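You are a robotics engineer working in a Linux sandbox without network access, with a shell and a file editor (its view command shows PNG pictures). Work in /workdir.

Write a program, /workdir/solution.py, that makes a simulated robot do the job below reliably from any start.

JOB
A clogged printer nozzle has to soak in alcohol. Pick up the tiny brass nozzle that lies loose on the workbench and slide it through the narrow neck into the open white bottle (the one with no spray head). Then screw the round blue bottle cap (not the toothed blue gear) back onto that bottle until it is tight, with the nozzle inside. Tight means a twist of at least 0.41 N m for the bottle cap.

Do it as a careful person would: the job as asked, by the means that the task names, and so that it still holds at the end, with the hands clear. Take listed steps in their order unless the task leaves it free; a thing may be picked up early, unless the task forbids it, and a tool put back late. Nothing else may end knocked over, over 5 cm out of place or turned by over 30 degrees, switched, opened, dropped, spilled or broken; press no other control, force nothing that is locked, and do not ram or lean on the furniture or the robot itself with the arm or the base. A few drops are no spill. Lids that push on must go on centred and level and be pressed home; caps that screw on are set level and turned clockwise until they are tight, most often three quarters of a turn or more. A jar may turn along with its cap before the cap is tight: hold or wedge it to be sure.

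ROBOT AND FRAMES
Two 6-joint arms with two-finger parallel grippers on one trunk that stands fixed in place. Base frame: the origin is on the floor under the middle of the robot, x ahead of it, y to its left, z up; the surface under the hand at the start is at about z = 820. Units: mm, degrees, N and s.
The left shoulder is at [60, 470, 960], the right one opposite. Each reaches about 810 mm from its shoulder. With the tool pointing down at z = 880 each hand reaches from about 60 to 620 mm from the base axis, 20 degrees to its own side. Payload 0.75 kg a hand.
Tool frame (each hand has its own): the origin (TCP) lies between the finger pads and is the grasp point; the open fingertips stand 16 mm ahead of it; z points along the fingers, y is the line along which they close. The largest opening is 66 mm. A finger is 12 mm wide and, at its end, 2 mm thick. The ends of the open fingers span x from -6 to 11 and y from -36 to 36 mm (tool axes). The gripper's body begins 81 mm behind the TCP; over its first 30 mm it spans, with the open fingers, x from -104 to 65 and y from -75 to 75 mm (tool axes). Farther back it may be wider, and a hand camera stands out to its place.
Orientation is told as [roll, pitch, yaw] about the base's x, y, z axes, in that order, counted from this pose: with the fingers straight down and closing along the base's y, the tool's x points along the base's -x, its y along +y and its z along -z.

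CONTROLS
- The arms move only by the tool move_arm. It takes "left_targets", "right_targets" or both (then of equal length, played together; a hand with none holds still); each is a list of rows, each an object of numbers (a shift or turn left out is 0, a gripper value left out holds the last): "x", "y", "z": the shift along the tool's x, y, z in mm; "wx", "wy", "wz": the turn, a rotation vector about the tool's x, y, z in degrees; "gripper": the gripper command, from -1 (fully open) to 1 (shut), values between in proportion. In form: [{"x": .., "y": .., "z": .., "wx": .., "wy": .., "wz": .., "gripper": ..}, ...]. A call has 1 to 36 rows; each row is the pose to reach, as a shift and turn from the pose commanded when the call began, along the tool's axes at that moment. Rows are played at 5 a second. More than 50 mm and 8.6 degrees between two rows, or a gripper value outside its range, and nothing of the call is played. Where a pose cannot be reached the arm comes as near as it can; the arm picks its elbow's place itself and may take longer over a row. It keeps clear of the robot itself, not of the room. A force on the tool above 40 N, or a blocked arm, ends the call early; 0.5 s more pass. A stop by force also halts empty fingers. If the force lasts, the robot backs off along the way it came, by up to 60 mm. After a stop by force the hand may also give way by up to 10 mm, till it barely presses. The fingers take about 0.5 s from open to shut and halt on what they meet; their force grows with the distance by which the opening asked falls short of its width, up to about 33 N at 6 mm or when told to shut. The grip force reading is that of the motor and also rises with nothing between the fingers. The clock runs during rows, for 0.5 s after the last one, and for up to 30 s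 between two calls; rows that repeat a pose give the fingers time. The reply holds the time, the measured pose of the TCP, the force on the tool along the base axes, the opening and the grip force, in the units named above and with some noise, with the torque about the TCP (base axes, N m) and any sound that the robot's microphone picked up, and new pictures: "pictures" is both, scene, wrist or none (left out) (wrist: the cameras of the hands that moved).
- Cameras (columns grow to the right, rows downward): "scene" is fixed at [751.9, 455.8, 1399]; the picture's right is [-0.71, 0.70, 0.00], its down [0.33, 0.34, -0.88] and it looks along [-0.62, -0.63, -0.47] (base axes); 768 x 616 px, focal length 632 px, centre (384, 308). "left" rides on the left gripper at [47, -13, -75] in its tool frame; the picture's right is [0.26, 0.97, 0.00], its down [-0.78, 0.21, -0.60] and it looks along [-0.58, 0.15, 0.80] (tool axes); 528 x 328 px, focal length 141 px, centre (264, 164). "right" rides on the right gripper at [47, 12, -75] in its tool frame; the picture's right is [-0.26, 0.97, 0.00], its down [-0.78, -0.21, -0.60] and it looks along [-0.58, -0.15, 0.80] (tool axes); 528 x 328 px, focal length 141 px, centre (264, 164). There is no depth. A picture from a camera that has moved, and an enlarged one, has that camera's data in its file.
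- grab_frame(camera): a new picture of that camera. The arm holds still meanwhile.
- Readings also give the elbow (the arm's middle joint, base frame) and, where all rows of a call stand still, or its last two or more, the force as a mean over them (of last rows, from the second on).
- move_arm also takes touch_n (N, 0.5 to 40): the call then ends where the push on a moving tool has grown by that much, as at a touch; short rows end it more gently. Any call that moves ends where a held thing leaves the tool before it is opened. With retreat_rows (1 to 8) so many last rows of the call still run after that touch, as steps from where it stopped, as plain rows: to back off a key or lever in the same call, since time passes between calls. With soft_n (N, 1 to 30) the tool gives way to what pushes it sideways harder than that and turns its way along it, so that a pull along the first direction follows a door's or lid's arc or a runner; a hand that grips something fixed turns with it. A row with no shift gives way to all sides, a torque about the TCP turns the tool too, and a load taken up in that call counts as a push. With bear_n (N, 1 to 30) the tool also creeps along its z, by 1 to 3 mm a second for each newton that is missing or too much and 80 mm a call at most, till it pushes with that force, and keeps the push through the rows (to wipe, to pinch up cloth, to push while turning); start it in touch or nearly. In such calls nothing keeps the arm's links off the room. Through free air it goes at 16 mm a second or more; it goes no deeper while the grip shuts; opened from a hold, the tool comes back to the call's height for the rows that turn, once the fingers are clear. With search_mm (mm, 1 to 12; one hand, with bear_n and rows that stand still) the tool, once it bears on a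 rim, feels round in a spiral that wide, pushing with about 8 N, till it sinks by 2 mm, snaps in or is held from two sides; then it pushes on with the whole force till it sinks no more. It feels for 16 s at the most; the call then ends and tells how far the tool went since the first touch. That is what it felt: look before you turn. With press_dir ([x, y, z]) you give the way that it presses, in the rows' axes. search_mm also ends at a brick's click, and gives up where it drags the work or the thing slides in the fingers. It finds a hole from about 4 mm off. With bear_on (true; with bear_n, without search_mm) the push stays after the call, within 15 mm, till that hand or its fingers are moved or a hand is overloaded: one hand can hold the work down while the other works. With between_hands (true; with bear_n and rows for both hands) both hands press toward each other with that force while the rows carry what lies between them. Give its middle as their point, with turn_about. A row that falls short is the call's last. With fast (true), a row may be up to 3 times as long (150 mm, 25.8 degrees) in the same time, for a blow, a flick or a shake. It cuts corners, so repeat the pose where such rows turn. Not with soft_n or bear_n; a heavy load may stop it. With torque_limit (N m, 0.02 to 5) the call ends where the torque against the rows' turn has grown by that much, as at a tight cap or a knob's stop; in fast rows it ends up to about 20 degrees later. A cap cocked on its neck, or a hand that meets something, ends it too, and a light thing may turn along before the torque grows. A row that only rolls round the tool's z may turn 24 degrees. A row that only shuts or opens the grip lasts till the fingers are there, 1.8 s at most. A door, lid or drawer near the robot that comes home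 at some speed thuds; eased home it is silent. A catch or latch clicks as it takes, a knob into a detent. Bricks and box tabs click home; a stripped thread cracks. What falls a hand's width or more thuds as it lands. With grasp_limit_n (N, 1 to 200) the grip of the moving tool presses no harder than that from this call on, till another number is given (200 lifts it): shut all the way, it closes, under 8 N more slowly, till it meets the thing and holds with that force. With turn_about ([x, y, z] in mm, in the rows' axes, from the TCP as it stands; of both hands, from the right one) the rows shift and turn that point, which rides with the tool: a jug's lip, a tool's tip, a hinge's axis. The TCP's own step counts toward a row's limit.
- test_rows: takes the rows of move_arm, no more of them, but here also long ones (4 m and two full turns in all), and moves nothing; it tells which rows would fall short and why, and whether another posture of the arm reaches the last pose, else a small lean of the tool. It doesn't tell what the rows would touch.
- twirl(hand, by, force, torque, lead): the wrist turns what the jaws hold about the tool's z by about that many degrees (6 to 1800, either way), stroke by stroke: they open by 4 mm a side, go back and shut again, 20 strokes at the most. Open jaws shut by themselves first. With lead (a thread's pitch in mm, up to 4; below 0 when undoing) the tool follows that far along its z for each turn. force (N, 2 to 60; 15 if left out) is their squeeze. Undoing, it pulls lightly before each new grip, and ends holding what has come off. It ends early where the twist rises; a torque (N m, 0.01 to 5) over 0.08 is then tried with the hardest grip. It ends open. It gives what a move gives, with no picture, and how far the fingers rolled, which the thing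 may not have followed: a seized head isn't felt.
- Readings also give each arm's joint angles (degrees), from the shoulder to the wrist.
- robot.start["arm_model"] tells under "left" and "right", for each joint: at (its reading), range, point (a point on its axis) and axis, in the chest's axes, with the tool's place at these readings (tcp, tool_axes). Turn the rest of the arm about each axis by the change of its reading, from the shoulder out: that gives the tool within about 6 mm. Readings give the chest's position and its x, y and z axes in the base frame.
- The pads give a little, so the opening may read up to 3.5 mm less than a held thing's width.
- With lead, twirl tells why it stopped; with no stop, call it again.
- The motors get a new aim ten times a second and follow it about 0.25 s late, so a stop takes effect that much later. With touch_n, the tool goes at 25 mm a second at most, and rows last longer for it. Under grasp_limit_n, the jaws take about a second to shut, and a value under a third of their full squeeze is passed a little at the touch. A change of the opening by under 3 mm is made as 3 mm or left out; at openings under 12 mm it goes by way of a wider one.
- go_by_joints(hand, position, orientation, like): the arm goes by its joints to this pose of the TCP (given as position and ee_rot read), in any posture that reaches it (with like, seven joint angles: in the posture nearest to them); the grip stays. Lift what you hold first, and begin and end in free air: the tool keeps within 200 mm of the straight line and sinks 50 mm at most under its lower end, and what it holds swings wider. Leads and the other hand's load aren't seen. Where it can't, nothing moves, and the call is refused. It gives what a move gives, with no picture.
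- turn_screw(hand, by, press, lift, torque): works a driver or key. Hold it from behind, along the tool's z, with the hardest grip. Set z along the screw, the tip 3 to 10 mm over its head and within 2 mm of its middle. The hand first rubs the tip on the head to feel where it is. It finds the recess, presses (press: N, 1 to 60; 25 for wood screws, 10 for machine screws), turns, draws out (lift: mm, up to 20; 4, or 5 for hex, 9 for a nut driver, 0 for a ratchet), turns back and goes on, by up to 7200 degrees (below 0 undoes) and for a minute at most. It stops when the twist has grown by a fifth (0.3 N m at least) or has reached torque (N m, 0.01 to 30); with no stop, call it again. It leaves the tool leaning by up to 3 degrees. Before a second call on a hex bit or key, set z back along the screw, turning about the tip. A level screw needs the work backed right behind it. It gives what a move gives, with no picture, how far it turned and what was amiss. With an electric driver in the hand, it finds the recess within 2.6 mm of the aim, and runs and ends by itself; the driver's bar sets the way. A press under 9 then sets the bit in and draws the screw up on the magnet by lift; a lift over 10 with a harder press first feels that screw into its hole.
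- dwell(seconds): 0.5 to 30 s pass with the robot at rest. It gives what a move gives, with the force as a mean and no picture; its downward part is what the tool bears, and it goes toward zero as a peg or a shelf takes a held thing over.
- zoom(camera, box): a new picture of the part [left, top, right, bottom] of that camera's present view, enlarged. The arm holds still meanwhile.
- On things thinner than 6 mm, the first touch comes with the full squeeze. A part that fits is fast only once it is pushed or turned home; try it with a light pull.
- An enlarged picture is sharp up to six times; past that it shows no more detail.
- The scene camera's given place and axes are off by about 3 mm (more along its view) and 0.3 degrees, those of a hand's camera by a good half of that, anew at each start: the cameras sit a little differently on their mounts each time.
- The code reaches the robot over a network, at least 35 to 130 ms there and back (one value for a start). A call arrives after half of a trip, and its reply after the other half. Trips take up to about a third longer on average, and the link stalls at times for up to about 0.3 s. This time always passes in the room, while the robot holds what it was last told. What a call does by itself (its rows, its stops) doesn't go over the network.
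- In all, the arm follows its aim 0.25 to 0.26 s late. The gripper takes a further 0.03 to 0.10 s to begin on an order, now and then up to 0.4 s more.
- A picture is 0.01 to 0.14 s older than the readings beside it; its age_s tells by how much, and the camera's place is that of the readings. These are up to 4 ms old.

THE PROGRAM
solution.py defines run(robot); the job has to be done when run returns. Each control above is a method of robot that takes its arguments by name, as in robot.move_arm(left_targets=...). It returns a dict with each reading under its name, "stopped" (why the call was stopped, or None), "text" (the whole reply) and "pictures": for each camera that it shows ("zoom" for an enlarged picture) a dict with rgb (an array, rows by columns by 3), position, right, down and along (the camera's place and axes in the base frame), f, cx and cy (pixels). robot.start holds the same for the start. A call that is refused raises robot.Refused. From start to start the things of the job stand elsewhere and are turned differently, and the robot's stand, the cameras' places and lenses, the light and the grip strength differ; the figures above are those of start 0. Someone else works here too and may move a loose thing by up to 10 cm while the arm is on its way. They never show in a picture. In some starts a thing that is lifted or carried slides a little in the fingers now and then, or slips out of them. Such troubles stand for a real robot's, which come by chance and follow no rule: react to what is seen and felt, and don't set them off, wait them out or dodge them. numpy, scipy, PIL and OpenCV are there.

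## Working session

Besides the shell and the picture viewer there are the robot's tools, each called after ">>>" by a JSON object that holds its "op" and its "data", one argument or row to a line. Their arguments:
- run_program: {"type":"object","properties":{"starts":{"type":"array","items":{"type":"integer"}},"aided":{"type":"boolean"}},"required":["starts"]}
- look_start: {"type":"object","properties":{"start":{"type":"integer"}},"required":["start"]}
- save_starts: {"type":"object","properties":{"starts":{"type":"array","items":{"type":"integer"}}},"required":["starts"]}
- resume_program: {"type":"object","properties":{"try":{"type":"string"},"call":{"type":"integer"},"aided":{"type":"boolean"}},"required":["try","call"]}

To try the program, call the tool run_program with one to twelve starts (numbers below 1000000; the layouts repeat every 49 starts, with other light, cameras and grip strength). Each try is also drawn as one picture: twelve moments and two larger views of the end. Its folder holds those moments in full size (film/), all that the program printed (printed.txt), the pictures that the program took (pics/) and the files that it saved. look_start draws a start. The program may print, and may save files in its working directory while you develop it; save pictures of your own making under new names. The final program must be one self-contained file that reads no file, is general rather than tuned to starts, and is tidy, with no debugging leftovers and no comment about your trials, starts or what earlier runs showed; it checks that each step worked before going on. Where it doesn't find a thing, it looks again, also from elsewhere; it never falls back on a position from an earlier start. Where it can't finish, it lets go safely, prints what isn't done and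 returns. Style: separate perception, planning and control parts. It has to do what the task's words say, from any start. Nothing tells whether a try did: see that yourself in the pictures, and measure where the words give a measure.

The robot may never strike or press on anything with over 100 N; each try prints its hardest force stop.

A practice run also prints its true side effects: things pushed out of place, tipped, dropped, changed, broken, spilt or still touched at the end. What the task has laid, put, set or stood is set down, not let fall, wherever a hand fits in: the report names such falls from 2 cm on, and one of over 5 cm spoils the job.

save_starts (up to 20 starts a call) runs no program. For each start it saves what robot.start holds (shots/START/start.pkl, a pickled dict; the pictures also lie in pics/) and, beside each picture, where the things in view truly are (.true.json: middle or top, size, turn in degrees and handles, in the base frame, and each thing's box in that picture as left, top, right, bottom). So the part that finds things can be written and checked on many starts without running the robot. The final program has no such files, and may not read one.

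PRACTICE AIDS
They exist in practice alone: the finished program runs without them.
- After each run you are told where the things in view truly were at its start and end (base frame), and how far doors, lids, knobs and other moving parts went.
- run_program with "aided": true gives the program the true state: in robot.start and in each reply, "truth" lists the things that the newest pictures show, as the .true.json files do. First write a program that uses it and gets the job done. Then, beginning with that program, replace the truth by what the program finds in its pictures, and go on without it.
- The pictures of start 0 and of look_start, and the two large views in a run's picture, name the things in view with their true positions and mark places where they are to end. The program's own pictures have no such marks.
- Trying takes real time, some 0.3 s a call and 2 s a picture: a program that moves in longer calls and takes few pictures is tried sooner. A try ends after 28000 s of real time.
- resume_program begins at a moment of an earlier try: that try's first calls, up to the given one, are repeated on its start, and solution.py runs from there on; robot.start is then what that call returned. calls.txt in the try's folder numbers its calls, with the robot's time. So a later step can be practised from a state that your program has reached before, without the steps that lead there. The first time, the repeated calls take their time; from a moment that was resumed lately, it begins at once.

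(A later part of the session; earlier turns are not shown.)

```bash
cd /workdir/dev; cat src/2_planning.py src/3_control.py
```

```text
# ======================================================================================
# Planning
# ======================================================================================

JOINTS = [0, 1, 3, 4, 5, 6]
FINGERS_DOWN = np.diag([-1.0, 1.0, -1.0])
WRIST_TO_TOOL = np.array([[0.0, 0.0, 1.0], [0.0, 1.0, 0.0], [-1.0, 0.0, 0.0]])
TRAVEL_Z = BENCH_Z + 215.0


def aim(azimuth, tilt, roll=0.0):
    """Tool axes with the fingers leaning from straight down toward an azimuth."""
    return turn([0, 0, azimuth]) @ turn([0, -tilt, 0]) @ FINGERS_DOWN @ turn([0, 0, roll])


class Kinematics:
    """Closed-form model of an arm: a turret, two links in an upright plane, and a round wrist."""

    def __init__(self, start, side):
        model, chest = start["arm_model"][side], np.array(start["chest position"])
        readings, points = np.array(model["at"])[JOINTS], np.array(model["point"])[JOINTS] + chest
        self.limits = np.array(model["range"])[JOINTS]
        self.sense = np.sign(model["axis"][0][2])
        self.shoulder, upper_arm = points[1], points[2] - points[1]
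        self.upper, self.fore = length(upper_arm), length(points[4] - points[2])
        self.hand = length(model["tcp"] + chest - points[4])
        outward = turn([0, 0, self.sense * readings[0]])[:, 0]
        self.crank = np.degrees(np.arctan2(upper_arm @ outward, upper_arm[2])) - readings[1]

    def azimuth(self, point):
        return azimuth_of(point - self.shoulder)

    def stretch(self, tool):
        """How far the wrist is from the shoulder, as a share of the most it can be."""
        return length(tool.point([0, 0, -self.hand]) - self.shoulder) / (self.upper + self.fore)

    def forward(self, joints):
        turret = turn([0, 0, self.sense * joints[0]])
        forearm = turret @ turn([0, joints[1] + joints[2] - 90, 0])
        elbow = self.shoulder + turret @ turn([0, joints[1] + self.crank, 0]) @ UP * self.upper
        rotation = (forearm @ turn([self.sense * joints[3], 0, 0]) @ turn([0, joints[4], 0])
                    @ turn([self.sense * joints[5], 0, 0]) @ WRIST_TO_TOOL)
        return Tool(elbow + forearm[:, 0] * self.fore + rotation[:, 2] * self.hand, rotation)

    def inverse(self, tool):
        """The joint angles for a pose, with the forearm rolled least; beyond reach, those nearest."""
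        wrist = tool.point([0, 0, -self.hand])
        azimuth, span = self.azimuth(wrist), min(length(wrist - self.shoulder), self.upper + self.fore - 1e-3)
        rise = 90 - angle_between(wrist - self.shoulder, UP)
        at_shoulder, at_wrist = (np.degrees(np.arccos(np.clip((a * a + span * span - b * b) / (2 * a * span), -1, 1)))
                                 for a, b in ((self.upper, self.fore), (self.fore, self.upper)))
        shoulder, pitch = 90 - rise - at_shoulder - self.crank, at_wrist - rise
        bent = (turn([0, 0, azimuth]) @ turn([0, pitch, 0])).T @ tool.rotation @ WRIST_TO_TOOL.T
        forearm_roll = (np.degrees(np.arctan2(bent[1, 0], -bent[2, 0])) + 90) % 180 - 90
        rest = turn([-forearm_roll, 0, 0]) @ bent
        bend, roll = np.degrees([np.arctan2(-rest[2, 0], rest[0, 0]), np.arctan2(-rest[1, 2], rest[1, 1])])
        return np.array([self.sense * azimuth, shoulder, pitch + 90 - shoulder,
                         self.sense * forearm_roll, bend, self.sense * roll])

    def strain(self, tool):
        """How awkward a pose is: near full stretch, a straight wrist or a joint's end. Inf if unusable."""
        joints, stretch = self.inverse(tool), self.stretch(tool)
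        slack = min((joints - self.limits[:, 0]).min(), (self.limits[:, 1] - joints).min())
        if stretch > 0.985 or slack < 5 or abs(joints[4]) < 12 or abs(joints[3]) > 72:
            return np.inf
        return (max(stretch - 0.9, 0) / 0.05) ** 2 + (max(28 - abs(joints[4]), 0) / 10) ** 2 + (joints[3] / 60) ** 2

    def raised(self, tool):
        """The pose above this one where the whole hand clears the bottles, drawn in to stay in reach."""
        tool = tool.shifted(UP * max(TRAVEL_Z - tool.point(hand_points(FULL_OPENING))[:, 2].min(), 0))
        for _ in range(60):
            if self.stretch(tool) < 0.97:
                break
            tool = tool.shifted(5 * unit(level(self.shoulder - tool.point([0, 0, -self.hand]))))
        return tool


def box_points(low, high):
    sides = [np.linspace(a, b, int((b - a) / 15) + 2) for a, b in zip(low, high)]
    return np.stack(np.meshgrid(*sides), -1).reshape(-1, 3)


HAND_BODY = np.vstack([box_points((-30, -75, -111), (30, 75, -70)), box_points((30, -30, -111), (68, 30, -62)),
                       box_points((-106, -35, -160), (-30, 35, -81)), box_points((-42, -42, -260), (42, 42, -111))])


def finger_points(opening):
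    shares = np.linspace(0, 1.5, 25)[:, None, None]
    fingers = [np.split(finger_corners(opening, side), 2) for side in (-1, 1)]
    return np.vstack([(tip + shares * (root - tip)).reshape(-1, 3) for tip, root in fingers])


def hand_points(opening):
    return np.vstack([finger_points(opening), HAND_BODY])


def crowding(tool, opening, bottle):
    """How close the hand comes to the bottle, or its body to the bench: 0 with room, inf without."""
    points = tool.point(hand_points(opening)) - bottle.foot
    beside = np.hypot(points[:, 0], points[:, 1]) - np.interp(points[:, 2], *BOTTLE_PROFILE.T)
    gap = min(np.hypot(np.maximum(beside, 0), np.maximum(points[:, 2] - BOTTLE_HEIGHT, 0)).min(),
              tool.point(HAND_BODY)[:, 2].min() - BENCH_Z - 20)
    return np.inf if gap < 15 else (max(35 - gap, 0) / 10) ** 2


def cheapest(options):
    """The (cost, choice) with the least cost."""
    return min(options, key=lambda option: option[0], default=(np.inf, None))


# Where in the hand each thing is held, and how wide the fingers stand on the way to it.
NOZZLE_GRIP, NOZZLE_OPENING = np.array([2.0, 0.0, 9.0]), 32.0
CAP_GRIP, CAP_OPENING = np.array([1.0, 0.0, 11.0]), 50.0
BOTTLE_GRIP, BOTTLE_GRIP_HEIGHT = np.array([0.0, 0.0, -6.0]), 110.0
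CROWDED = 4.0


def kept_above(tool, opening, z):
    """The same pose, raised if need be so that the fingertips stay above a height."""
    return tool.shifted(UP * max(z - tool.point(finger_points(opening))[:, 2].min(), 0))


def nozzle_grasp(nozzle, rotation):
    """A standing nozzle is pinched by its head, a lying one with the fingertips down on the bench."""
    if nozzle.upright:
        return Tool.placing(NOZZLE_GRIP, nozzle.at(16.0), rotation)
    across = swing(rotation[:, 1], rotation[:, 1] - level(nozzle.axis) * (rotation[:, 1] @ nozzle.axis))
    tool = Tool.placing(np.array([2.0, 0.0, 14.0]), nozzle.at(12.0), across @ rotation)
    return kept_above(tool, NOZZLE_OPENING, nozzle.at(12.0)[2] - 3.5)


def nozzle_drop(bottle, held, rotation):
    """The pose that holds the nozzle's lower part in the mouth, with the fingers just off the rim."""
    lower = held.at(6.0) if (rotation @ held.axis)[2] > 0 else held.at(15.0)
    tool = Tool.placing(lower, bottle.at(BOTTLE_HEIGHT - 6), rotation)
    return kept_above(tool, NOZZLE_OPENING, bottle.at(BOTTLE_HEIGHT)[2] + 2.5)


def cap_grasp(cap, rotation):
    """From straight above, the tool takes on the cap's axis; a leaning hand keeps its lean."""
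    if angle_between(rotation[:, 2], -UP) < 8:
        rotation = swing(rotation[:, 2], -cap.axis) @ rotation
    return kept_above(Tool.placing(CAP_GRIP, cap.at(CAP_HEIGHT / 2), rotation), CAP_OPENING, cap.foot[2] + 2.5)


def cap_over_neck(bottle, held, rotation):
    """The pose that sets the held cap level on the rim."""
    upright = swing(rotation @ unit(held.axis - UP), bottle.axis) @ rotation
    return Tool.placing(held.foot, bottle.at(BOTTLE_HEIGHT), upright)


def bottle_grasp(bottle, azimuth):
    """The fingers lie nearly level on both sides of the body."""
    return Tool.placing(BOTTLE_GRIP, bottle.at(BOTTLE_GRIP_HEIGHT), bottle.frame @ aim(azimuth, 85))


def approach_cost(kinematics, tool, opening, bottle):
    """The cost of coming straight down to a pose."""
    strain = max(kinematics.strain(tool), kinematics.strain(tool.shifted(50 * UP)))
    if not np.isfinite(strain):
        return strain
    return strain + (kinematics.inverse(tool)[5] / 120) ** 2 + crowding(tool, opening, bottle)


def drop_postures(kinematics, bottle):
    """The (strain, rotation) of each way in which an arm can reach over the bottle's mouth."""
    rotations = [aim(kinematics.azimuth(bottle.foot) + bearing, tilt)
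                 for bearing, tilt in product(range(-45, 46, 15), range(10, 91, 10))]
    tools = [Tool.placing(NOZZLE_GRIP, bottle.at(BOTTLE_HEIGHT + 10), rotation) for rotation in rotations]
    postures = [(max(kinematics.strain(tool.shifted(rise * UP)) for rise in (0, 20, 40)), tool.rotation) for tool in tools]
    return [posture for posture in postures if np.isfinite(posture[0])]


def plan_drop(postures, held_axis):
    """The (cost, rotation) of the easiest posture that holds the nozzle about upright."""
    leans = [np.degrees(np.arccos(min(abs((rotation @ held_axis)[2]), 1))) for _, rotation in postures]
    return cheapest((strain + (lean / 25) ** 2, rotation)
                    for (strain, rotation), lean in zip(postures, leans) if lean < 52)


def plan_nozzle_grasp(kinematics, nozzle, bottle):
    """The (cost, rotation) of an arm's best way to take the nozzle, with the drop in mind."""
    if nozzle.upright:
        angles = product(kinematics.azimuth(nozzle.foot) + np.arange(-120, 121, 15), (10, 20, 30, 40))
    else:
        angles = product(azimuth_of(nozzle.axis) + np.array([0, 180]), (-30, -20, -10, 0, 10, 20, 30))
    postures, options = drop_postures(kinematics, bottle), []
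    for azimuth, tilt in angles:
        tool = nozzle_grasp(nozzle, aim(azimuth, tilt))
        cost = approach_cost(kinematics, tool, NOZZLE_OPENING, bottle) + (tilt / 60) ** 2
        if np.isfinite(cost):
            options.append((cost + plan_drop(postures, nozzle.axis @ tool.rotation)[0], tool.rotation))
    return cheapest(options)


def plan_cap_grasp(kinematics, cap, bottle):
    """The (cost, rotation) of the best way to take the cap: from straight above, if need be with a leaning hand."""
    options = []
    for bearing, tilt in product(range(-135, 136, 15), (0, 15, 30)):
        tool = cap_grasp(cap, aim(kinematics.azimuth(cap.foot) + bearing, tilt))
        cost = approach_cost(kinematics, tool, CAP_OPENING, bottle) + (1.5 + tilt / 30 if tilt else 0)
        options.append((cost, tool.rotation))
    return cheapest(options)


def plan_seating(kinematics, bottle, held):
    """The (cost, rotation) for setting the cap on: with the wrist wound back, or leaning toward its own shoulder."""
    options, outward = [], unit(level(bottle.foot - kinematics.shoulder))
    for roll in range(-150, 151, 30):
        rotation = aim(kinematics.azimuth(bottle.foot), 0, roll)
        tool = cap_over_neck(bottle, held, rotation)
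        strain = max(kinematics.strain(tool.shifted(gap * UP)) for gap in (-10, 35))
        options.append((strain + roll / 200 - 8 * tool.rotation[:, 2] @ outward, rotation))
    return cheapest(options)


def distances_to_lane(points, start, end):
    shares = np.clip((points - start) @ (end - start) / max(length(end - start) ** 2, 1), 0, 1)
    return np.linalg.norm(level(points - start - shares[..., None] * (end - start)), axis=-1)


def plan_bottle_place(holder, bottle, clutter, drawback):
    """The (cost, place) of a bare place near by, with a bare way to it, that suits the holding arm and a purpose."""
    def cluttered(start, end, radius):
        return (distances_to_lane(clutter, start, end) < radius).sum() * MAP_SPACING ** 2 / 150

    options = []
    for foot in [bottle.foot, *grid_on_bench(MAP_AREA + [[70], [-70]], 15.0)]:
        cost = drawback(foot) if length(foot - bottle.foot) < 400 else np.inf
        if np.isfinite(cost):
            cost += holder.strain(bottle_grasp(Pose(foot, UP), holder.azimuth(foot))) + length(foot - bottle.foot) / 60
            options.append((cost + cluttered(foot, foot, 60) / 2 + cluttered(bottle.foot, foot, 42), foot))
    return cheapest(options)


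def plan_capping_place(holder, turner, bottle, clutter):
    """A place where the turning arm can stand straight above the bottle."""
    return plan_bottle_place(holder, bottle, clutter, lambda foot: turner.strain(
        Tool(foot + (BOTTLE_HEIGHT + 45) * UP, aim(turner.azimuth(foot), 0))))


def plan_place_aside(holder, bottle, thing, clutter):
    """A place that leaves room for a hand around a thing, and is reached without coming nearer to it."""
    def drawback(foot):
        away = (foot - bottle.foot) @ level(bottle.foot - thing.foot) >= 0
        return 0.0 if away and length(level(foot - thing.foot)) > 150 else np.inf

    return plan_bottle_place(holder, bottle, clutter, drawback)


def high_pose(kinematics, inward, reach, z):
    """A pose at some angle inward of straight ahead of the shoulder, with the fingers down."""
    azimuth = -inward * np.sign(kinematics.shoulder[1])
    return Tool(level(kinematics.shoulder) + turn([0, 0, azimuth]) @ [reach, 0, z], aim(azimuth, 5))


def rest_pose(kinematics):
    return high_pose(kinematics, 18, 290, TRAVEL_Z + 90)


def lookouts(kinematics):
    """Poses from which a hand's camera covers its side of the bench."""
    return [high_pose(kinematics, inward, reach, TRAVEL_Z + 40) for inward, reach in ((35, 380), (52, 450), (18, 400))]


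# ======================================================================================
# Control
# ======================================================================================

class Link:
    """The robot, and its latest readings."""

    def __init__(self, robot):
        self.robot, self.readings = robot, robot.start

    def call(self, control, **arguments):
        try:
            reply = getattr(self.robot, control)(**arguments)
        except self.robot.Refused as refusal:
            raise StepFailed(f"{control} was refused: {refusal}") from refusal
        if "left_position" in reply:
            self.readings = reply
        return reply


class Arm:
    """Moves one soft arm precisely.

    Each joint comes to rest short of its aim by its friction (PLAY) and by a sag that depends on
    posture and load. Aims are given with both added, and the sag is learnt from each free move.
    """
    PLAY = np.array([0.2, 1.0, 0.38, 0.3, 0.3, 0.3])
    DEADBAND = np.array([0.04, 0.04, 0.06, 0.12, 0.12, 0.2])

    def __init__(self, link, side):
        self.link, self.side = link, side
        self.kinematics = Kinematics(link.readings, side)
        self.commanded = self.tool
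        self.sag = np.array([0.0, -0.6, -0.15, 0.0, 0.0, 0.0])

    def reading(self, name):
        return np.array(self.link.readings[f"{self.side}_{name}"], float)

    @property
    def tool(self):
        rotation = Rotation.from_euler("xyz", self.reading("ee_rot"), degrees=True).as_matrix()
        return Tool(self.reading("position"), rotation @ FINGERS_DOWN)

    @property
    def joints(self):
        return self.kinematics.inverse(self.tool)

    @property
    def width(self):
        return float(self.reading("width"))

    def send(self, rows, **options):
        """Play rows; gives the reason if they were stopped."""
        reply = self.link.call("move_arm", **{f"{self.side}_targets": rows}, **options)
        if reply["stopped"]:
            self.commanded = self.tool
        return reply["stopped"]

    def command(self, aims, **options):
        """Command a chain of poses; gives the reason if they were stopped."""
        chain = []
        for goal in aims:
            chain += straight_line((chain or [self.commanded])[-1], goal, 45.0, 8.0)
        for first in range(0, len(chain), 20):
            steps = [np.concatenate(self.commanded.step_to(goal)) for goal in chain[first:first + 20]]
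            self.commanded = chain[first + len(steps) - 1]
            rows = [dict(zip(("x", "y", "z", "wx", "wy", "wz"), step.tolist())) for step in steps]
            stopped = self.send(rows, **options)
            if stopped:
                return stopped
        return None

    def follow(self, path, learn=True, last_sag=None):
        """Go through these joint angles. Nothing is learnt from a move that may touch something."""
        start, last_sag = self.joints, self.sag if last_sag is None else last_sag
        steps = np.diff([start, *path], axis=0)
        headings = np.sign(steps) * (np.abs(steps).sum(axis=0) > self.DEADBAND)
        sags, self.sag = np.linspace(self.sag, last_sag, len(path) + 1), last_sag
        aims = np.array([start, *path]) + sags + self.PLAY * np.vstack([headings[0], headings])
        stopped = self.command([self.kinematics.forward(joints) for joints in (*aims, aims[-1])])
        if stopped:
            raise StepFailed(f"the {self.side} arm was stopped: {stopped}")
        if learn:
            gains = np.where(np.abs(path[-1] - start) > 3, 0.8, 0.5) * np.abs(headings[-1])
            self.sag = self.sag + gains * np.clip(path[-1] - self.joints, -2, 2)

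    def path_to(self, goal, pace):
        if self.kinematics.stretch(goal) > 0.995:
            raise StepFailed(f"the {self.side} arm cannot reach that far")
        return [self.kinematics.inverse(tool) for tool in straight_line(self.tool, goal, pace, 6.0)]

    def move(self, goal, pace=20.0, tolerance=0.8, tries=4):
        """Go straight to a pose at so many mm a row, and correct what is left."""
        for _ in range(tries):
            self.follow(self.path_to(goal, pace))
            shift, rotation = self.tool.step_to(goal)
            if length(shift) < tolerance and length(rotation) < max(0.7, tolerance / 2):
                break

    def press(self, goal, pace=3.0, last_sag=None):
        """Aim once for a pose that may lie beyond a contact; with last_sag, a load is handed over on the way."""
        self.follow(self.path_to(goal, pace), False, last_sag)

    def relax(self):
        """Stop pushing: aim every joint at where it stands."""
        self.follow([self.joints], False)

    def swing_to(self, goal):
        """Go to a pose by the joints; both ends must be high up."""
        start, end = self.joints, self.kinematics.inverse(goal)
        if start[4] * end[4] > 0:
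            rows = int(max(length(goal.position - self.tool.position) / 30, np.abs(end - start).max() / 6)) + 1
            self.follow(np.linspace(start, end, rows + 1)[1:])
            return
        orientation = Rotation.from_matrix(goal.rotation @ FINGERS_DOWN).as_euler("xyz", degrees=True)
        reply = self.link.call("go_by_joints", hand=self.side, position=goal.position.tolist(),
                               orientation=orientation.tolist(), like=np.insert(end, 2, 0).tolist())
        self.commanded = self.tool if reply["stopped"] else goal
        if reply["stopped"]:
            raise StepFailed(f"the {self.side} arm was stopped: {reply['stopped']}")

    def rise(self):
        above = self.kinematics.raised(self.tool)
        if length(above.position - self.tool.position) > 8:
            self.move(above, tries=1)

    def hover(self, goal):
        """Go up and across, to well above a pose."""
        self.rise()
        self.swing_to(self.kinematics.raised(goal))

    def descend(self, goal):
        self.move(goal, tolerance=2.0, tries=3)

    def travel(self, goal):
        self.hover(goal)
        self.descend(goal)

    def rest(self):
        """Go out of the way of the other arm and of the cameras' view."""
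        goal = rest_pose(self.kinematics)
        if length(goal.position - self.tool.position) > 30:
            self.travel(goal)

    def grip(self, opening):
        """Set the fingers to an opening; 0 shuts them with full force. Gives the width they reach."""
        self.send([{"gripper": 1 - 2 * opening / FULL_OPENING}] * 3)
        return self.width

    def roll(self, angle, sink=0.0, **options):
        """Turn about the tool's z, clockwise seen from behind, while going a little along it."""
        count = int(abs(angle) / (5 if angle > 0 else 20)) + 1
        rows = [{"wz": float(angle * share), "z": float(sink * share)} for share in np.linspace(0, 1, count + 1)[1:]]
        self.commanded = Tool(self.commanded.point([0, 0, sink]), self.commanded.rotation @ turn([0, 0, angle]))
        return self.send(rows + rows[-1:] * 2, **options)

    @property
    def roll_angle(self):
        """How far the last joint is turned clockwise from its middle."""
        return float(self.kinematics.sense * self.joints[5])

    @property
    def twist(self):
        """The torque against a clockwise turn, in N m."""
        return float(-self.reading("moment") @ self.tool.rotation[:, 2])


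def straight_line(start, goal, pace, turn_pace):
    """Evenly spaced poses from just after one pose up to another."""
    shift, rotation = start.step_to(goal)
    count = int(max(length(shift) / pace, length(rotation) / turn_pace)) + 1
    return [Tool(start.point(shift * share), start.rotation @ turn(rotation * share))
            for share in np.linspace(0, 1, count + 1)[1:]]


class Cameras:
    """Takes pictures. A hand's camera is tied to its fingertips, so it sees things in that arm's own terms."""

    def __init__(self, link, arms):
        self.link, self.arms = link, {arm.side: arm for arm in arms}
        self.first = {name: Picture(data) for name, data in link.readings["pictures"].items()}
        self.mounts = {side: (arm.tool.local(self.first[side].eye), self.first[side].axes @ arm.tool.rotation)
                       for side, arm in self.arms.items()}
        self.corrections = {}

    def lens(self, camera):
        first = self.first[camera]
        if camera not in self.arms:
            return first
        tool, (eye, axes) = self.arms[camera].tool, self.mounts[camera]
        eye = tool.point(eye + self.corrections.get(camera, 0.0))
        return Lens(eye, axes @ tool.rotation.T, first.focal, first.centre, first.size)

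    def picture(self, camera, box=None):
        """The camera's whole view, or a part of it enlarged."""
        if box is None:
            data = self.link.call("grab_frame", camera=camera)["pictures"][camera]
        else:
            data = self.link.call("zoom", camera=camera, box=[int(edge) for edge in box])["pictures"]["zoom"]
        picture, arm = Picture(data, self.first[camera].cast, self.lens(camera)), self.arms.get(camera)
        if arm:
            picture.hide_fingers(arm.tool, arm.width, 1.0 if camera in self.corrections else 3.0)
        return picture

    def close_up(self, camera, points):
        """An enlarged picture that takes in these points, as far as the camera sees them."""
        lens = self.lens(camera)
        pixels = np.clip(lens.project(points), 0, lens.size)
        share = np.clip((np.ptp(pixels, axis=0) / lens.size).max(), 1 / 6, 1)
        if share > 0.9:
            return self.picture(camera)
        size = np.round(lens.size * share)
        corner = np.clip(np.round((pixels.min(axis=0) + pixels.max(axis=0) - size) / 2), 0, lens.size - size)
        return self.picture(camera, np.r_[corner, corner + size])

    def tiles(self, camera):
        """Enlarged pictures of the parts of a camera's view that show the bench."""
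        lens = self.lens(camera)
        bench = lens.project(grid_on_bench(WORK_AREA, 20.0))
        size = lens.size // 3
        for corner in product(*(np.linspace(0, whole - part, 4) for whole, part in zip(lens.size, size))):
            corner = np.round(corner)
            if np.all((bench > corner) & (bench < corner + size), axis=1).sum() > 20:
                yield self.picture(camera, np.r_[corner, corner + size])

    def calibrate(self, arm):
        """Find where a hand's camera truly sits; the fingers must be apart, with a light ground behind."""
        if arm.side in self.corrections:
            return
        tips = np.vstack([finger_corners(arm.width, side)[:4] for side in (-1, 1)])
        picture = self.close_up(arm.side, arm.tool.point(np.vstack([tips + [8, 0, 5], tips * [1, 1.6, -0.3] - [8, 0, 0]])))
        offset = camera_offset(picture, arm.tool, arm.width)
        if offset is not None:
            self.corrections[arm.side] = offset @ arm.tool.rotation
```

```bash
cd /workdir/dev; cat src/4_job.py
```

```text
# ======================================================================================
# The job
# ======================================================================================

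TIGHT_TWIST, AIMED_TWIST = 0.41, 0.55
CARRY_LIFT, CARRY_STAGE = 14.0, 28.0
ATTEMPTS = 6


def chosen(plan, complaint):
    """The choice of a (cost, choice) plan that is feasible."""
    if not np.isfinite(plan[0]):
        raise StepFailed(complaint)
    return plan[1]


def home_in(arm, see, pose, goal_for, heights, tolerance):
    """Come down to a goal in stages, looking afresh at each at the thing that sets it. Gives the thing's last pose."""
    def look(within):
        found = see(arm.side, pose, within) or see(arm.side, pose, within + 12)
        if found is None or abs(found.axis @ pose.axis) < 0.8:
            raise StepFailed(f"what the {arm.side} hand was heading for is not where it was")
        return found

    pose = look(25.0)
    for height in heights:
        arm.move(goal_for(pose).shifted(height * UP), pace=max(height / 2, 4), tolerance=1 + height / 15, tries=2)
        pose = look(4.0)
    for _ in range(4):
        goal = goal_for(pose).shifted(heights[-1] * UP)
        if length(goal.position - arm.tool.position) < tolerance:
            break
        arm.move(goal, pace=3.0, tolerance=0.7 * tolerance, tries=2)
        pose = look(4.0)
    return pose


class Search:
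    """Finds the things, and keeps track of where the bottle stands."""

    def __init__(self, cameras):
        self.cameras = cameras
        self.bottle, self.bottle_model = None, bottle_edges

    def see_bottle(self, camera, guess, within, lowest=80.0):
        part = np.array([(lowest, BOTTLE_RADIUS), (max(lowest, 130.0), BOTTLE_RADIUS), (BOTTLE_HEIGHT + 4, RING_RADIUS)])
        picture = self.cameras.close_up(camera, hull_of(guess, part, within + 3))
        return fit_bottle(picture, guess, within, self.bottle_model)

    def see_neck(self, camera, guess, within):
        return self.see_bottle(camera, guess, within, lowest=125.0)

    def see_cap(self, camera, guess, within):
        return fit_cap(self.cameras.close_up(camera, hull_of(guess, CAP_PROFILE, within + 5)), guess, within)

    def see_nozzle(self, camera, guess, within):
        return fit_nozzle(self.cameras.close_up(camera, hull_of(guess, NOZZLE_PROFILE, within + 8)), guess, within)

    def glances(self):
        """Each camera's picture from where it is."""
        for camera in ("scene", "left", "right"):
            yield camera, self.cameras.picture(camera)

    def views(self, enlarged):
        """Glances first, then ever more thorough looks from other places."""
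        yield from self.glances()
        if enlarged:
            yield from (("scene", picture) for picture in self.cameras.tiles("scene"))
        for arm in self.cameras.arms.values():
            for lookout in lookouts(arm.kinematics):
                arm.travel(lookout)
                yield arm.side, self.cameras.picture(arm.side)
                if enlarged:
                    yield from ((arm.side, picture) for picture in self.cameras.tiles(arm.side))
            arm.rest()
            yield "scene", self.cameras.picture("scene")

    def first_seen(self, views, guesses, see, profile):
        """A thing's pose on the bench, from the first view whose guess a close-up bears out."""
        for camera, picture in views:
            for guess in guesses(picture)[:3]:
                pose = see(camera, guess, 12.0)
                if pose is not None:
                    return self.on_bench(camera, pose, profile)
        return None

    def on_bench(self, camera, pose, profile):
        """Move a pose along the line of sight till it rests on the bench.

        A hand's camera points a few degrees off, so its line of sight is first put right by the bottle.
        """
        eye, half = self.cameras.lens(camera).eye, profile[-1, 0] / 2
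        sight = pose.at(half) - eye
        if camera != "scene" and profile is not BOTTLE_PROFILE:
            seen = self.see_bottle(camera, self.bottle, 30.0)
            sight = swing(seen.at(60) - eye, self.bottle.at(60) - eye) @ sight if seen else sight
        on_end = abs(pose.axis[2]) > 0.7
        axis = np.sign(pose.axis[2]) * UP if on_end else unit(level(pose.axis))
        z = BENCH_Z + (half if on_end else profile[:, 1].max())
        return Pose(eye + sight * (z - eye[2]) / sight[2] - half * axis, axis)

    def find_bottle(self):
        seen = self.bottle and self.see_bottle("scene", self.bottle, 15.0)
        found = self.on_bench("scene", seen, BOTTLE_PROFILE) if seen else self.first_seen(
            self.views(False), lambda picture: bottle_guesses(picture, self.bottle_model), self.see_bottle, BOTTLE_PROFILE)
        if found is None:
            raise StepFailed("the bottle was not found")
        self.bottle = found

    def confirm_bottle(self, arm):
        """Make sure, before a hand goes down, that the bottle has not been moved."""
        seen = self.see_bottle("scene", self.bottle, 10.0)
        if seen is not None and length(self.on_bench("scene", seen, BOTTLE_PROFILE).foot - self.bottle.foot) < 12:
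            return
        hands = sorted(self.cameras.arms, key=lambda side: side != arm.side)
        if seen is not None or not any(self.see_bottle(side, self.bottle, 25.0) for side in hands):
            raise StepFailed("the bottle is not where it was")

    def find_cap(self):
        cap = self.first_seen(self.views(False), cap_guesses, self.see_cap, CAP_PROFILE)
        if cap is None:
            raise StepFailed("the cap was not found")
        return cap

    def nozzle_in(self, views):
        def guesses(picture):
            return [Pose(np.append(middle[:2], BENCH_Z), UP) for _, middle, _ in nozzle_guesses(picture)]

        return self.first_seen(views, guesses, self.see_nozzle, NOZZLE_PROFILE)

    def find_nozzle(self):
        nozzle = self.nozzle_in(self.views(True))
        if nozzle is None:
            raise StepFailed("the nozzle was not found")
        return nozzle

    def clutter(self):
        scene, *hands = (picture for _, picture in self.glances())
        return cluttered_points(scene, hands, self.bottle)


class BottleHand:
    """The hand that holds the bottle, and moves it about just clear of the bench."""

    def __init__(self, arm, search):
        self.arm, self.search = arm, search
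        self.home = None
        self.around_bottle = False
        self.held = self.stood = self.unloaded_sag = None

    def grasp_for(self, bottle):
        return bottle_grasp(bottle, self.arm.kinematics.azimuth(bottle.foot))

    def look(self, guess):
        bottle = self.search.see_bottle(self.arm.side, guess, 4.0) or self.search.see_bottle(self.arm.side, guess, 18.0)
        if bottle is None:
            raise StepFailed("the bottle does not show between the fingers")
        return bottle

    def take(self):
        """Come down over the neck with the fingers wide open, and grip the body."""
        arm, above = self.arm, self.grasp_for(self.search.bottle).shifted(80 * UP)
        stand_off = above.shifted(-60 * level(above.rotation[:, 2]))
        arm.grip(FULL_OPENING)
        arm.hover(stand_off)
        self.search.confirm_bottle(arm)
        arm.descend(stand_off)
        self.around_bottle = True
        self.stood = home_in(arm, self.search.see_bottle, self.search.bottle, self.grasp_for, (80, 50, 30), 1.2)
        self.home = self.search.bottle.foot if self.home is None else self.home
        self.grip()

    def grip(self):
        arm, goal = self.arm, self.grasp_for(self.stood)
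        arm.press(goal, pace=4.0)
        if abs(arm.tool.position[2] - goal.position[2]) > 8:
            raise StepFailed("the fingers did not get down beside the bottle")
        if not 57 < arm.grip(0) < 65.5:
            raise StepFailed("the fingers did not close on the bottle")
        self.stood = self.look(self.stood)
        self.held, self.unloaded_sag = arm.tool.held(self.stood), arm.sag

    def standing_at(self, foot):
        """The hand's pose when the bottle in it stands at a place."""
        arm = self.arm
        swung = turn([0, 0, arm.kinematics.azimuth(foot) - arm.kinematics.azimuth(self.stood.foot)])
        rotation = swung @ self.grasp_for(self.stood).rotation
        rotation = swing(rotation @ self.held.axis, swung @ self.stood.axis) @ rotation
        return Tool.placing(self.held.foot, np.append(foot[:2], self.stood.foot[2]), rotation)

    def slid(self):
        """Whether the bottle has slid or swung in the fingers since it was last looked at."""
        if self.arm.width < 50:
            raise StepFailed("the bottle slipped out of the fingers")
        before, self.held = self.held, self.arm.tool.held(self.look(self.arm.tool.holding(self.held)))
        return length(self.held.at(BAND_TOP) - before.at(BAND_TOP)) > 4 or angle_between(self.held.axis, before.axis) > 5

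    def carry(self, shift):
        """Lift the bottle and take it along in short stages, for as long as it sits still in the fingers."""
        arm, start = self.arm, self.stood.foot
        arm.move(arm.tool.shifted(CARRY_LIFT * UP), pace=4.0, tolerance=2.5)
        for share in np.linspace(0, 1, int(length(shift) / CARRY_STAGE) + 2)[1:]:
            if self.slid():
                return
            arm.move(self.standing_at(start + share * shift).shifted(CARRY_LIFT * UP), pace=7.0, tries=1)
        self.slid()

    def set_down(self):
        """Stand the bottle on the bench below, and open the fingers so that it settles flat."""
        arm, held = self.arm, self.held
        if arm.width > 50:
            arm.press(self.standing_at(arm.tool.point(held.foot)).shifted(-1.5 * UP), 2.0, self.unloaded_sag)
        arm.sag, self.held = self.unloaded_sag, None
        arm.relax()
        arm.grip(FULL_OPENING)
        before, self.stood = self.stood, self.look(arm.tool.holding(held))
        self.search.bottle = Pose(self.search.bottle.foot + level(self.stood.at(BAND_TOP) - before.at(BAND_TOP)), UP)

    def move_to(self, place):
        """Bring the held bottle to a place; the fingers end open around it if it had to be moved."""
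        for _ in range(ATTEMPTS):
            if length(place - self.search.bottle.foot) < 15:
                return
            if self.held is None:
                self.grip()
            self.carry(place - self.search.bottle.foot)
            self.set_down()
        raise StepFailed("the bottle keeps sliding in the fingers")

    def leave(self):
        """Let go of the bottle, lift the fingers off it and draw back."""
        arm = self.arm
        if self.held is not None:
            self.set_down()
        if self.around_bottle:
            arm.grip(FULL_OPENING)
            rise = self.search.bottle.foot[2] + BOTTLE_GRIP_HEIGHT + 85 - arm.tool.position[2]
            arm.press(arm.tool.shifted(max(rise, 1) * UP), pace=6.0)
            arm.move(arm.tool.shifted(-60 * level(arm.tool.rotation[:, 2])), tries=1)
            self.around_bottle = False
        arm.rest()

    def make_room(self, thing):
        """Stand the bottle farther from a thing."""
        plan = plan_place_aside(self.arm.kinematics, self.search.bottle, thing, self.search.clutter())
        place = chosen(plan, "there is no room to move the bottle aside")
        self.take()
        self.move_to(place)
        self.leave()
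        self.search.find_bottle()

    def put_back(self):
        if self.home is None:
            return
        if not self.around_bottle:
            self.search.find_bottle()
            if length(self.search.bottle.foot - self.home) < 25:
                return
            self.take()
        self.move_to(self.home)
        self.leave()


class PinchingHand:
    """A hand that picks up a small thing and keeps an eye on it."""
    name = model = profile = pivot = widths = opening = None

    def __init__(self, arm, search):
        self.arm, self.search = arm, search
        self.held = self.picked_at = None

    @property
    def holding(self):
        return self.held is not None and self.widths[0] < self.arm.width < self.widths[1]

    def pick(self, thing, see, grasp_for):
        arm, self.held = self.arm, None
        arm.grip(self.opening)
        arm.hover(grasp_for(thing))
        self.search.confirm_bottle(arm)
        if see(arm.side, thing, 35.0) is None:
            raise StepFailed(f"the {self.name} is not where it was")
        arm.descend(grasp_for(thing).shifted(60 * UP))
        self.search.cameras.calibrate(arm)
        thing = home_in(arm, see, thing, grasp_for, (25, 8, 0), 1.2)
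        held, self.picked_at = arm.tool.held(thing), arm.tool
        self.held = Pose(held.foot * [1, 0, 1], unit(held.axis * [1, 0, 1]))
        arm.grip(0)
        if not self.holding:
            arm.grip(self.opening)
            raise StepFailed(f"the fingers missed the {self.name}")
        arm.move(arm.tool.shifted(25 * UP), pace=8.0, tries=1)
        self.check_hold()

    def check_hold(self, picture=None):
        """Make sure that the thing is still in the hand, and see how it sits."""
        arm = self.arm
        if not self.holding:
            raise StepFailed(f"the {self.name} slipped out of the fingers")
        picture = picture or self.search.cameras.close_up(arm.side, hull_of(arm.tool.holding(self.held), self.profile, 10))
        self.held = fit_held(picture, self.model, arm.tool, self.held, self.pivot) or self.held

    def put_down(self):
        """Set the thing down where it was picked up."""
        if self.holding:
            self.arm.travel(self.picked_at.shifted(25 * UP))
            self.arm.press(self.picked_at.shifted(-1 * UP))
            self.arm.grip(self.opening)
            self.arm.rest()
        self.held = None


class NozzleHand(PinchingHand):
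    name, model, profile, pivot = "nozzle", staticmethod(nozzle_edges), NOZZLE_PROFILE, 15.0
    widths, opening = (3.0, 11.0), NOZZLE_OPENING

    def plan(self, nozzle):
        return plan_nozzle_grasp(self.arm.kinematics, nozzle, self.search.bottle)

    def take(self, nozzle):
        rotation = chosen(self.plan(nozzle), "neither hand can get at the nozzle")
        self.pick(nozzle, self.search.see_nozzle, lambda pose: nozzle_grasp(pose, rotation))

    def slide_into_bottle(self):
        """Lower the nozzle into the mouth, and let go only once it is seen to hang there."""
        arm, search = self.arm, self.search
        plan = plan_drop(drop_postures(arm.kinematics, search.bottle), self.held.axis)
        rotation = chosen(plan, "the hand cannot bring the nozzle over the bottle")

        def goal_for(bottle):
            return nozzle_drop(bottle, self.held, rotation)

        arm.hover(goal_for(search.bottle).shifted(40 * UP))
        search.confirm_bottle(arm)
        arm.descend(goal_for(search.bottle).shifted(40 * UP))
        self.check_hold()
        bottle = home_in(arm, search.see_neck, search.bottle, goal_for, (15, 0), 2.0)
        self.check_hold()
        if length(goal_for(bottle).position - arm.tool.position) > 5:
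            raise StepFailed("the nozzle does not hang in the mouth")
        held, self.held = self.held, None
        arm.grip(20)
        arm.move(arm.tool.shifted(30 * UP), pace=10.0, tries=1)
        place = arm.tool.holding(held)
        if shows_brass(search.cameras.close_up(arm.side, hull_of(place, NOZZLE_PROFILE, 8.0)), place):
            raise StepFailed("the nozzle is still in the hand")


class CapHand(PinchingHand):
    name, model, profile, pivot = "cap", staticmethod(held_cap_edges), CAP_PROFILE, CAP_HEIGHT / 2
    widths, opening = (26.0, 34.0), CAP_OPENING

    def __init__(self, arm, search):
        super().__init__(arm, search)
        self.seated = False

    def plan(self, cap):
        return plan_cap_grasp(self.arm.kinematics, cap, self.search.bottle)

    def take(self, cap):
        rotation = chosen(self.plan(cap), "the hand cannot get at the cap")
        self.pick(cap, self.search.see_cap, lambda pose: cap_grasp(pose, rotation))

    def see_neck(self, bottle, within):
        """See the held cap and the bottle in one picture. Gives the bottle's pose."""
        arm = self.arm
        points = np.vstack([hull_of(arm.tool.holding(self.held), CAP_PROFILE, 8.0),
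                            hull_of(bottle, BOTTLE_PROFILE[BOTTLE_PROFILE[:, 0] >= 120], within + 2)])
        picture = self.search.cameras.close_up(arm.side, points)
        self.check_hold(picture)
        cap = arm.tool.holding(self.held)
        picture.hide(hull_of(cap, CAP_PROFILE), picture.scale(cap.foot))
        seen = fit_bottle(picture, bottle, within, bottle_edges) or fit_bottle(picture, bottle, within + 6, bottle_edges)
        if seen is None:
            raise StepFailed("the neck does not show under the cap")
        return seen

    def seat(self):
        """Set the cap level on the neck. Where it lands on the rim instead, lift it and aim anew."""
        arm, bottle = self.arm, self.search.bottle
        rotation = chosen(plan_seating(arm.kinematics, bottle, self.held), "the hand cannot bring the cap over the neck")

        def goal(gap):
            return cap_over_neck(bottle, self.held, rotation).shifted(gap * bottle.axis)

        def offset():
            return (arm.tool.point(self.held.foot) - bottle.at(BOTTLE_HEIGHT)) @ bottle.frame

        arm.travel(goal(35))
        bottle = self.see_neck(bottle, 25.0)
        for gap in (18, 8):
            arm.move(goal(gap), pace=4.0, tolerance=1.5, tries=2)
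            bottle = self.see_neck(bottle, 3.0)
        for _ in range(12):
            for _ in range(6):
                arm.move(goal(3), pace=3.0, tries=1)
                bottle = self.see_neck(bottle, 3.0)
                if length(offset()[:2]) < 0.6:
                    break
            arm.press(arm.tool.shifted(-(offset()[2] + 7) * bottle.axis), pace=1.5)
            bottle = self.see_neck(bottle, 4.0)
            if offset()[2] < -2.5:
                arm.press(goal(-CAP_SEAT_DEPTH - 5), pace=2.0)
                bottle = self.see_neck(bottle, 4.0)
                if offset()[2] < 2 - CAP_SEAT_DEPTH:
                    self.seated, self.search.bottle_model = True, capped_bottle_edges
                    return
            arm.press(arm.tool.shifted((6 - offset()[2]) * bottle.axis))
            bottle = self.see_neck(bottle, 4.0)
        raise StepFailed("the cap did not go onto the neck")

    @property
    def ready_to_turn(self):
        """Whether the cap sits on the wrist's axis, and the wrist has room to turn."""
        return (self.holding and self.arm.roll_angle < 150 and angle_between(self.held.axis, -UP) < 8
                and length(level(self.held.at(self.pivot))) < 3.5)

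    def release(self):
        """Open the fingers around the cap on the bottle, and lift them off."""
        if self.seated and self.held is not None:
            self.held = None
            self.arm.relax()
            self.arm.grip(CAP_OPENING)
            self.arm.press(self.arm.tool.shifted(30 * UP), pace=6.0)

    def grip_on_neck(self):
        """Take hold of the seated cap from straight above, with the wrist wound back, and bear lightly on it."""
        arm, search = self.arm, self.search
        rotation = aim(arm.kinematics.azimuth(search.bottle.foot), 0, -150)

        def goal_for(bottle):
            return cap_grasp(Pose(bottle.at(BOTTLE_HEIGHT - CAP_SEAT_DEPTH), bottle.axis), rotation)

        self.release()
        arm.grip(CAP_OPENING)
        arm.travel(goal_for(search.bottle).shifted(40 * UP))
        home_in(arm, search.see_neck, search.bottle, goal_for, (18, 0), 1.2)
        self.held = Pose(CAP_GRIP + CAP_HEIGHT / 2 * UP, -UP)
        arm.grip(0)
        if not self.holding:
            raise StepFailed("the fingers missed the cap on the bottle")
        arm.press(arm.tool.shifted(-4 * UP))

    def tighten(self):
        """Turn the cap clockwise till its twist, beyond the wrist's own friction, is as aimed or the fingers slip."""
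        arm, turned, running, twists = self.arm, 0.0, [0.07], []
        while turned < 1000:
            if not self.ready_to_turn:
                self.grip_on_neck()
            angle = 5.0 if twists else 20.0
            stopped = arm.roll(angle, THREAD_PITCH * angle / 360, **({} if twists else {"torque_limit": 0.45}))
            turned += angle
            twist = arm.twist - np.median(running)
            if twist < 0.12 and not stopped and len(twists) % 4 == 0:
                running, twists = running + [arm.twist], []
                continue
            twists.append(twist)
            if twist >= AIMED_TWIST or len(twists) > 5 and max(twists[-4:]) < max(twists[:-4]) + 0.02:
                break
        if max(twists, default=0) < TIGHT_TWIST:
            raise StepFailed("the cap did not get tight")

    def check_seat(self):
        """See that the cap sits level and all the way down."""
        for camera in ("scene", self.arm.side):
            bottle = self.search.see_neck(camera, self.search.bottle, 20.0)
            if bottle is not None:
                top = Pose(bottle.at(BOTTLE_HEIGHT - CAP_SEAT_DEPTH), bottle.axis)
                depth = cap_depth(self.search.cameras.close_up(camera, hull_of(top, CAP_PROFILE, 14.0)), bottle)
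                if depth is not None and depth > CAP_SEAT_DEPTH:
                    return
        raise StepFailed("the cap does not show level and fully down on the neck")


class Job:
    """The steps of the job. Each can be begun again from the state that a failed try has left."""

    def __init__(self, robot):
        link = Link(robot)
        left, right = self.arms = Arm(link, "left"), Arm(link, "right")
        self.search = Search(Cameras(link, self.arms))
        self.nozzle_hands = [NozzleHand(arm, self.search) for arm in self.arms]
        self.bottle_hand, self.cap_hand = BottleHand(left, self.search), CapHand(right, self.search)

    def pick_up(self, hands, find):
        """Take a thing with the hand that gets at it best; the bottle is moved aside if it is in the way."""
        thing = find()
        if min(hand.plan(thing)[0] for hand in hands) > CROWDED and length(level(thing.foot - self.search.bottle.foot)) < 140:
            self.cap_hand.arm.rest()
            self.bottle_hand.make_room(thing)
            thing = find()
        hand = min(hands, key=lambda hand: hand.plan(thing)[0])
        for arm in self.arms:
            if arm is not hand.arm:
                arm.rest()
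        hand.take(thing)
        return hand

    def put_nozzle_in(self):
        self.search.find_bottle()
        hand = next((hand for hand in self.nozzle_hands if hand.holding), None)
        hand = hand or self.pick_up(self.nozzle_hands, self.search.find_nozzle)
        hand.slide_into_bottle()
        hand.arm.rest()
        if self.search.nozzle_in(self.search.glances()) is not None:
            raise StepFailed("the nozzle is on the bench again")

    def screw_cap_on(self):
        search, bottle_hand, cap_hand = self.search, self.bottle_hand, self.cap_hand
        search.find_bottle()
        if not cap_hand.seated and not cap_hand.holding:
            self.pick_up([cap_hand], search.find_cap)
        cap_hand.arm.rest()
        plan = plan_capping_place(bottle_hand.arm.kinematics, cap_hand.arm.kinematics, search.bottle, search.clutter())
        place = chosen(plan, "there is no place where both hands can work on the bottle")
        bottle_hand.take()
        bottle_hand.move_to(place)
        if bottle_hand.held is None:
            bottle_hand.grip()
        if not cap_hand.seated:
            cap_hand.seat()
        cap_hand.tighten()
        cap_hand.release()
        cap_hand.check_seat()
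        cap_hand.arm.rest()

    def put_things_down(self):
        for hand in (*self.nozzle_hands, self.cap_hand):
            hand.put_down()

    def step_back(self):
        """Leave the bottle standing free, and bring both hands up and away."""
        for action in (self.cap_hand.release, self.cap_hand.arm.rest, self.bottle_hand.leave):
            for _ in range(3):
                try:
                    action()
                    break
                except StepFailed as failure:
                    print(f"While stepping back: {failure}.")

    def persist(self, step, missing):
        """Try a step till it works; else say what is not done."""
        for _ in range(ATTEMPTS):
            try:
                step()
                return True
            except StepFailed as failure:
                print(f"Setback: {failure}.")
                self.step_back()
        print(f"Not done: {missing}.")
        return False


def run(robot):
    job = Job(robot)
    done = (job.persist(job.put_nozzle_in, "the nozzle is not in the bottle, and the cap is not on")
            and job.persist(job.screw_cap_on, "the cap is not on tight"))
    job.persist(job.bottle_hand.put_back, "the bottle is not back in its place")
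    job.persist(job.put_things_down, "a hand still holds something")
    if done:
        print("The nozzle is in the bottle, and the cap is on tight.")
```

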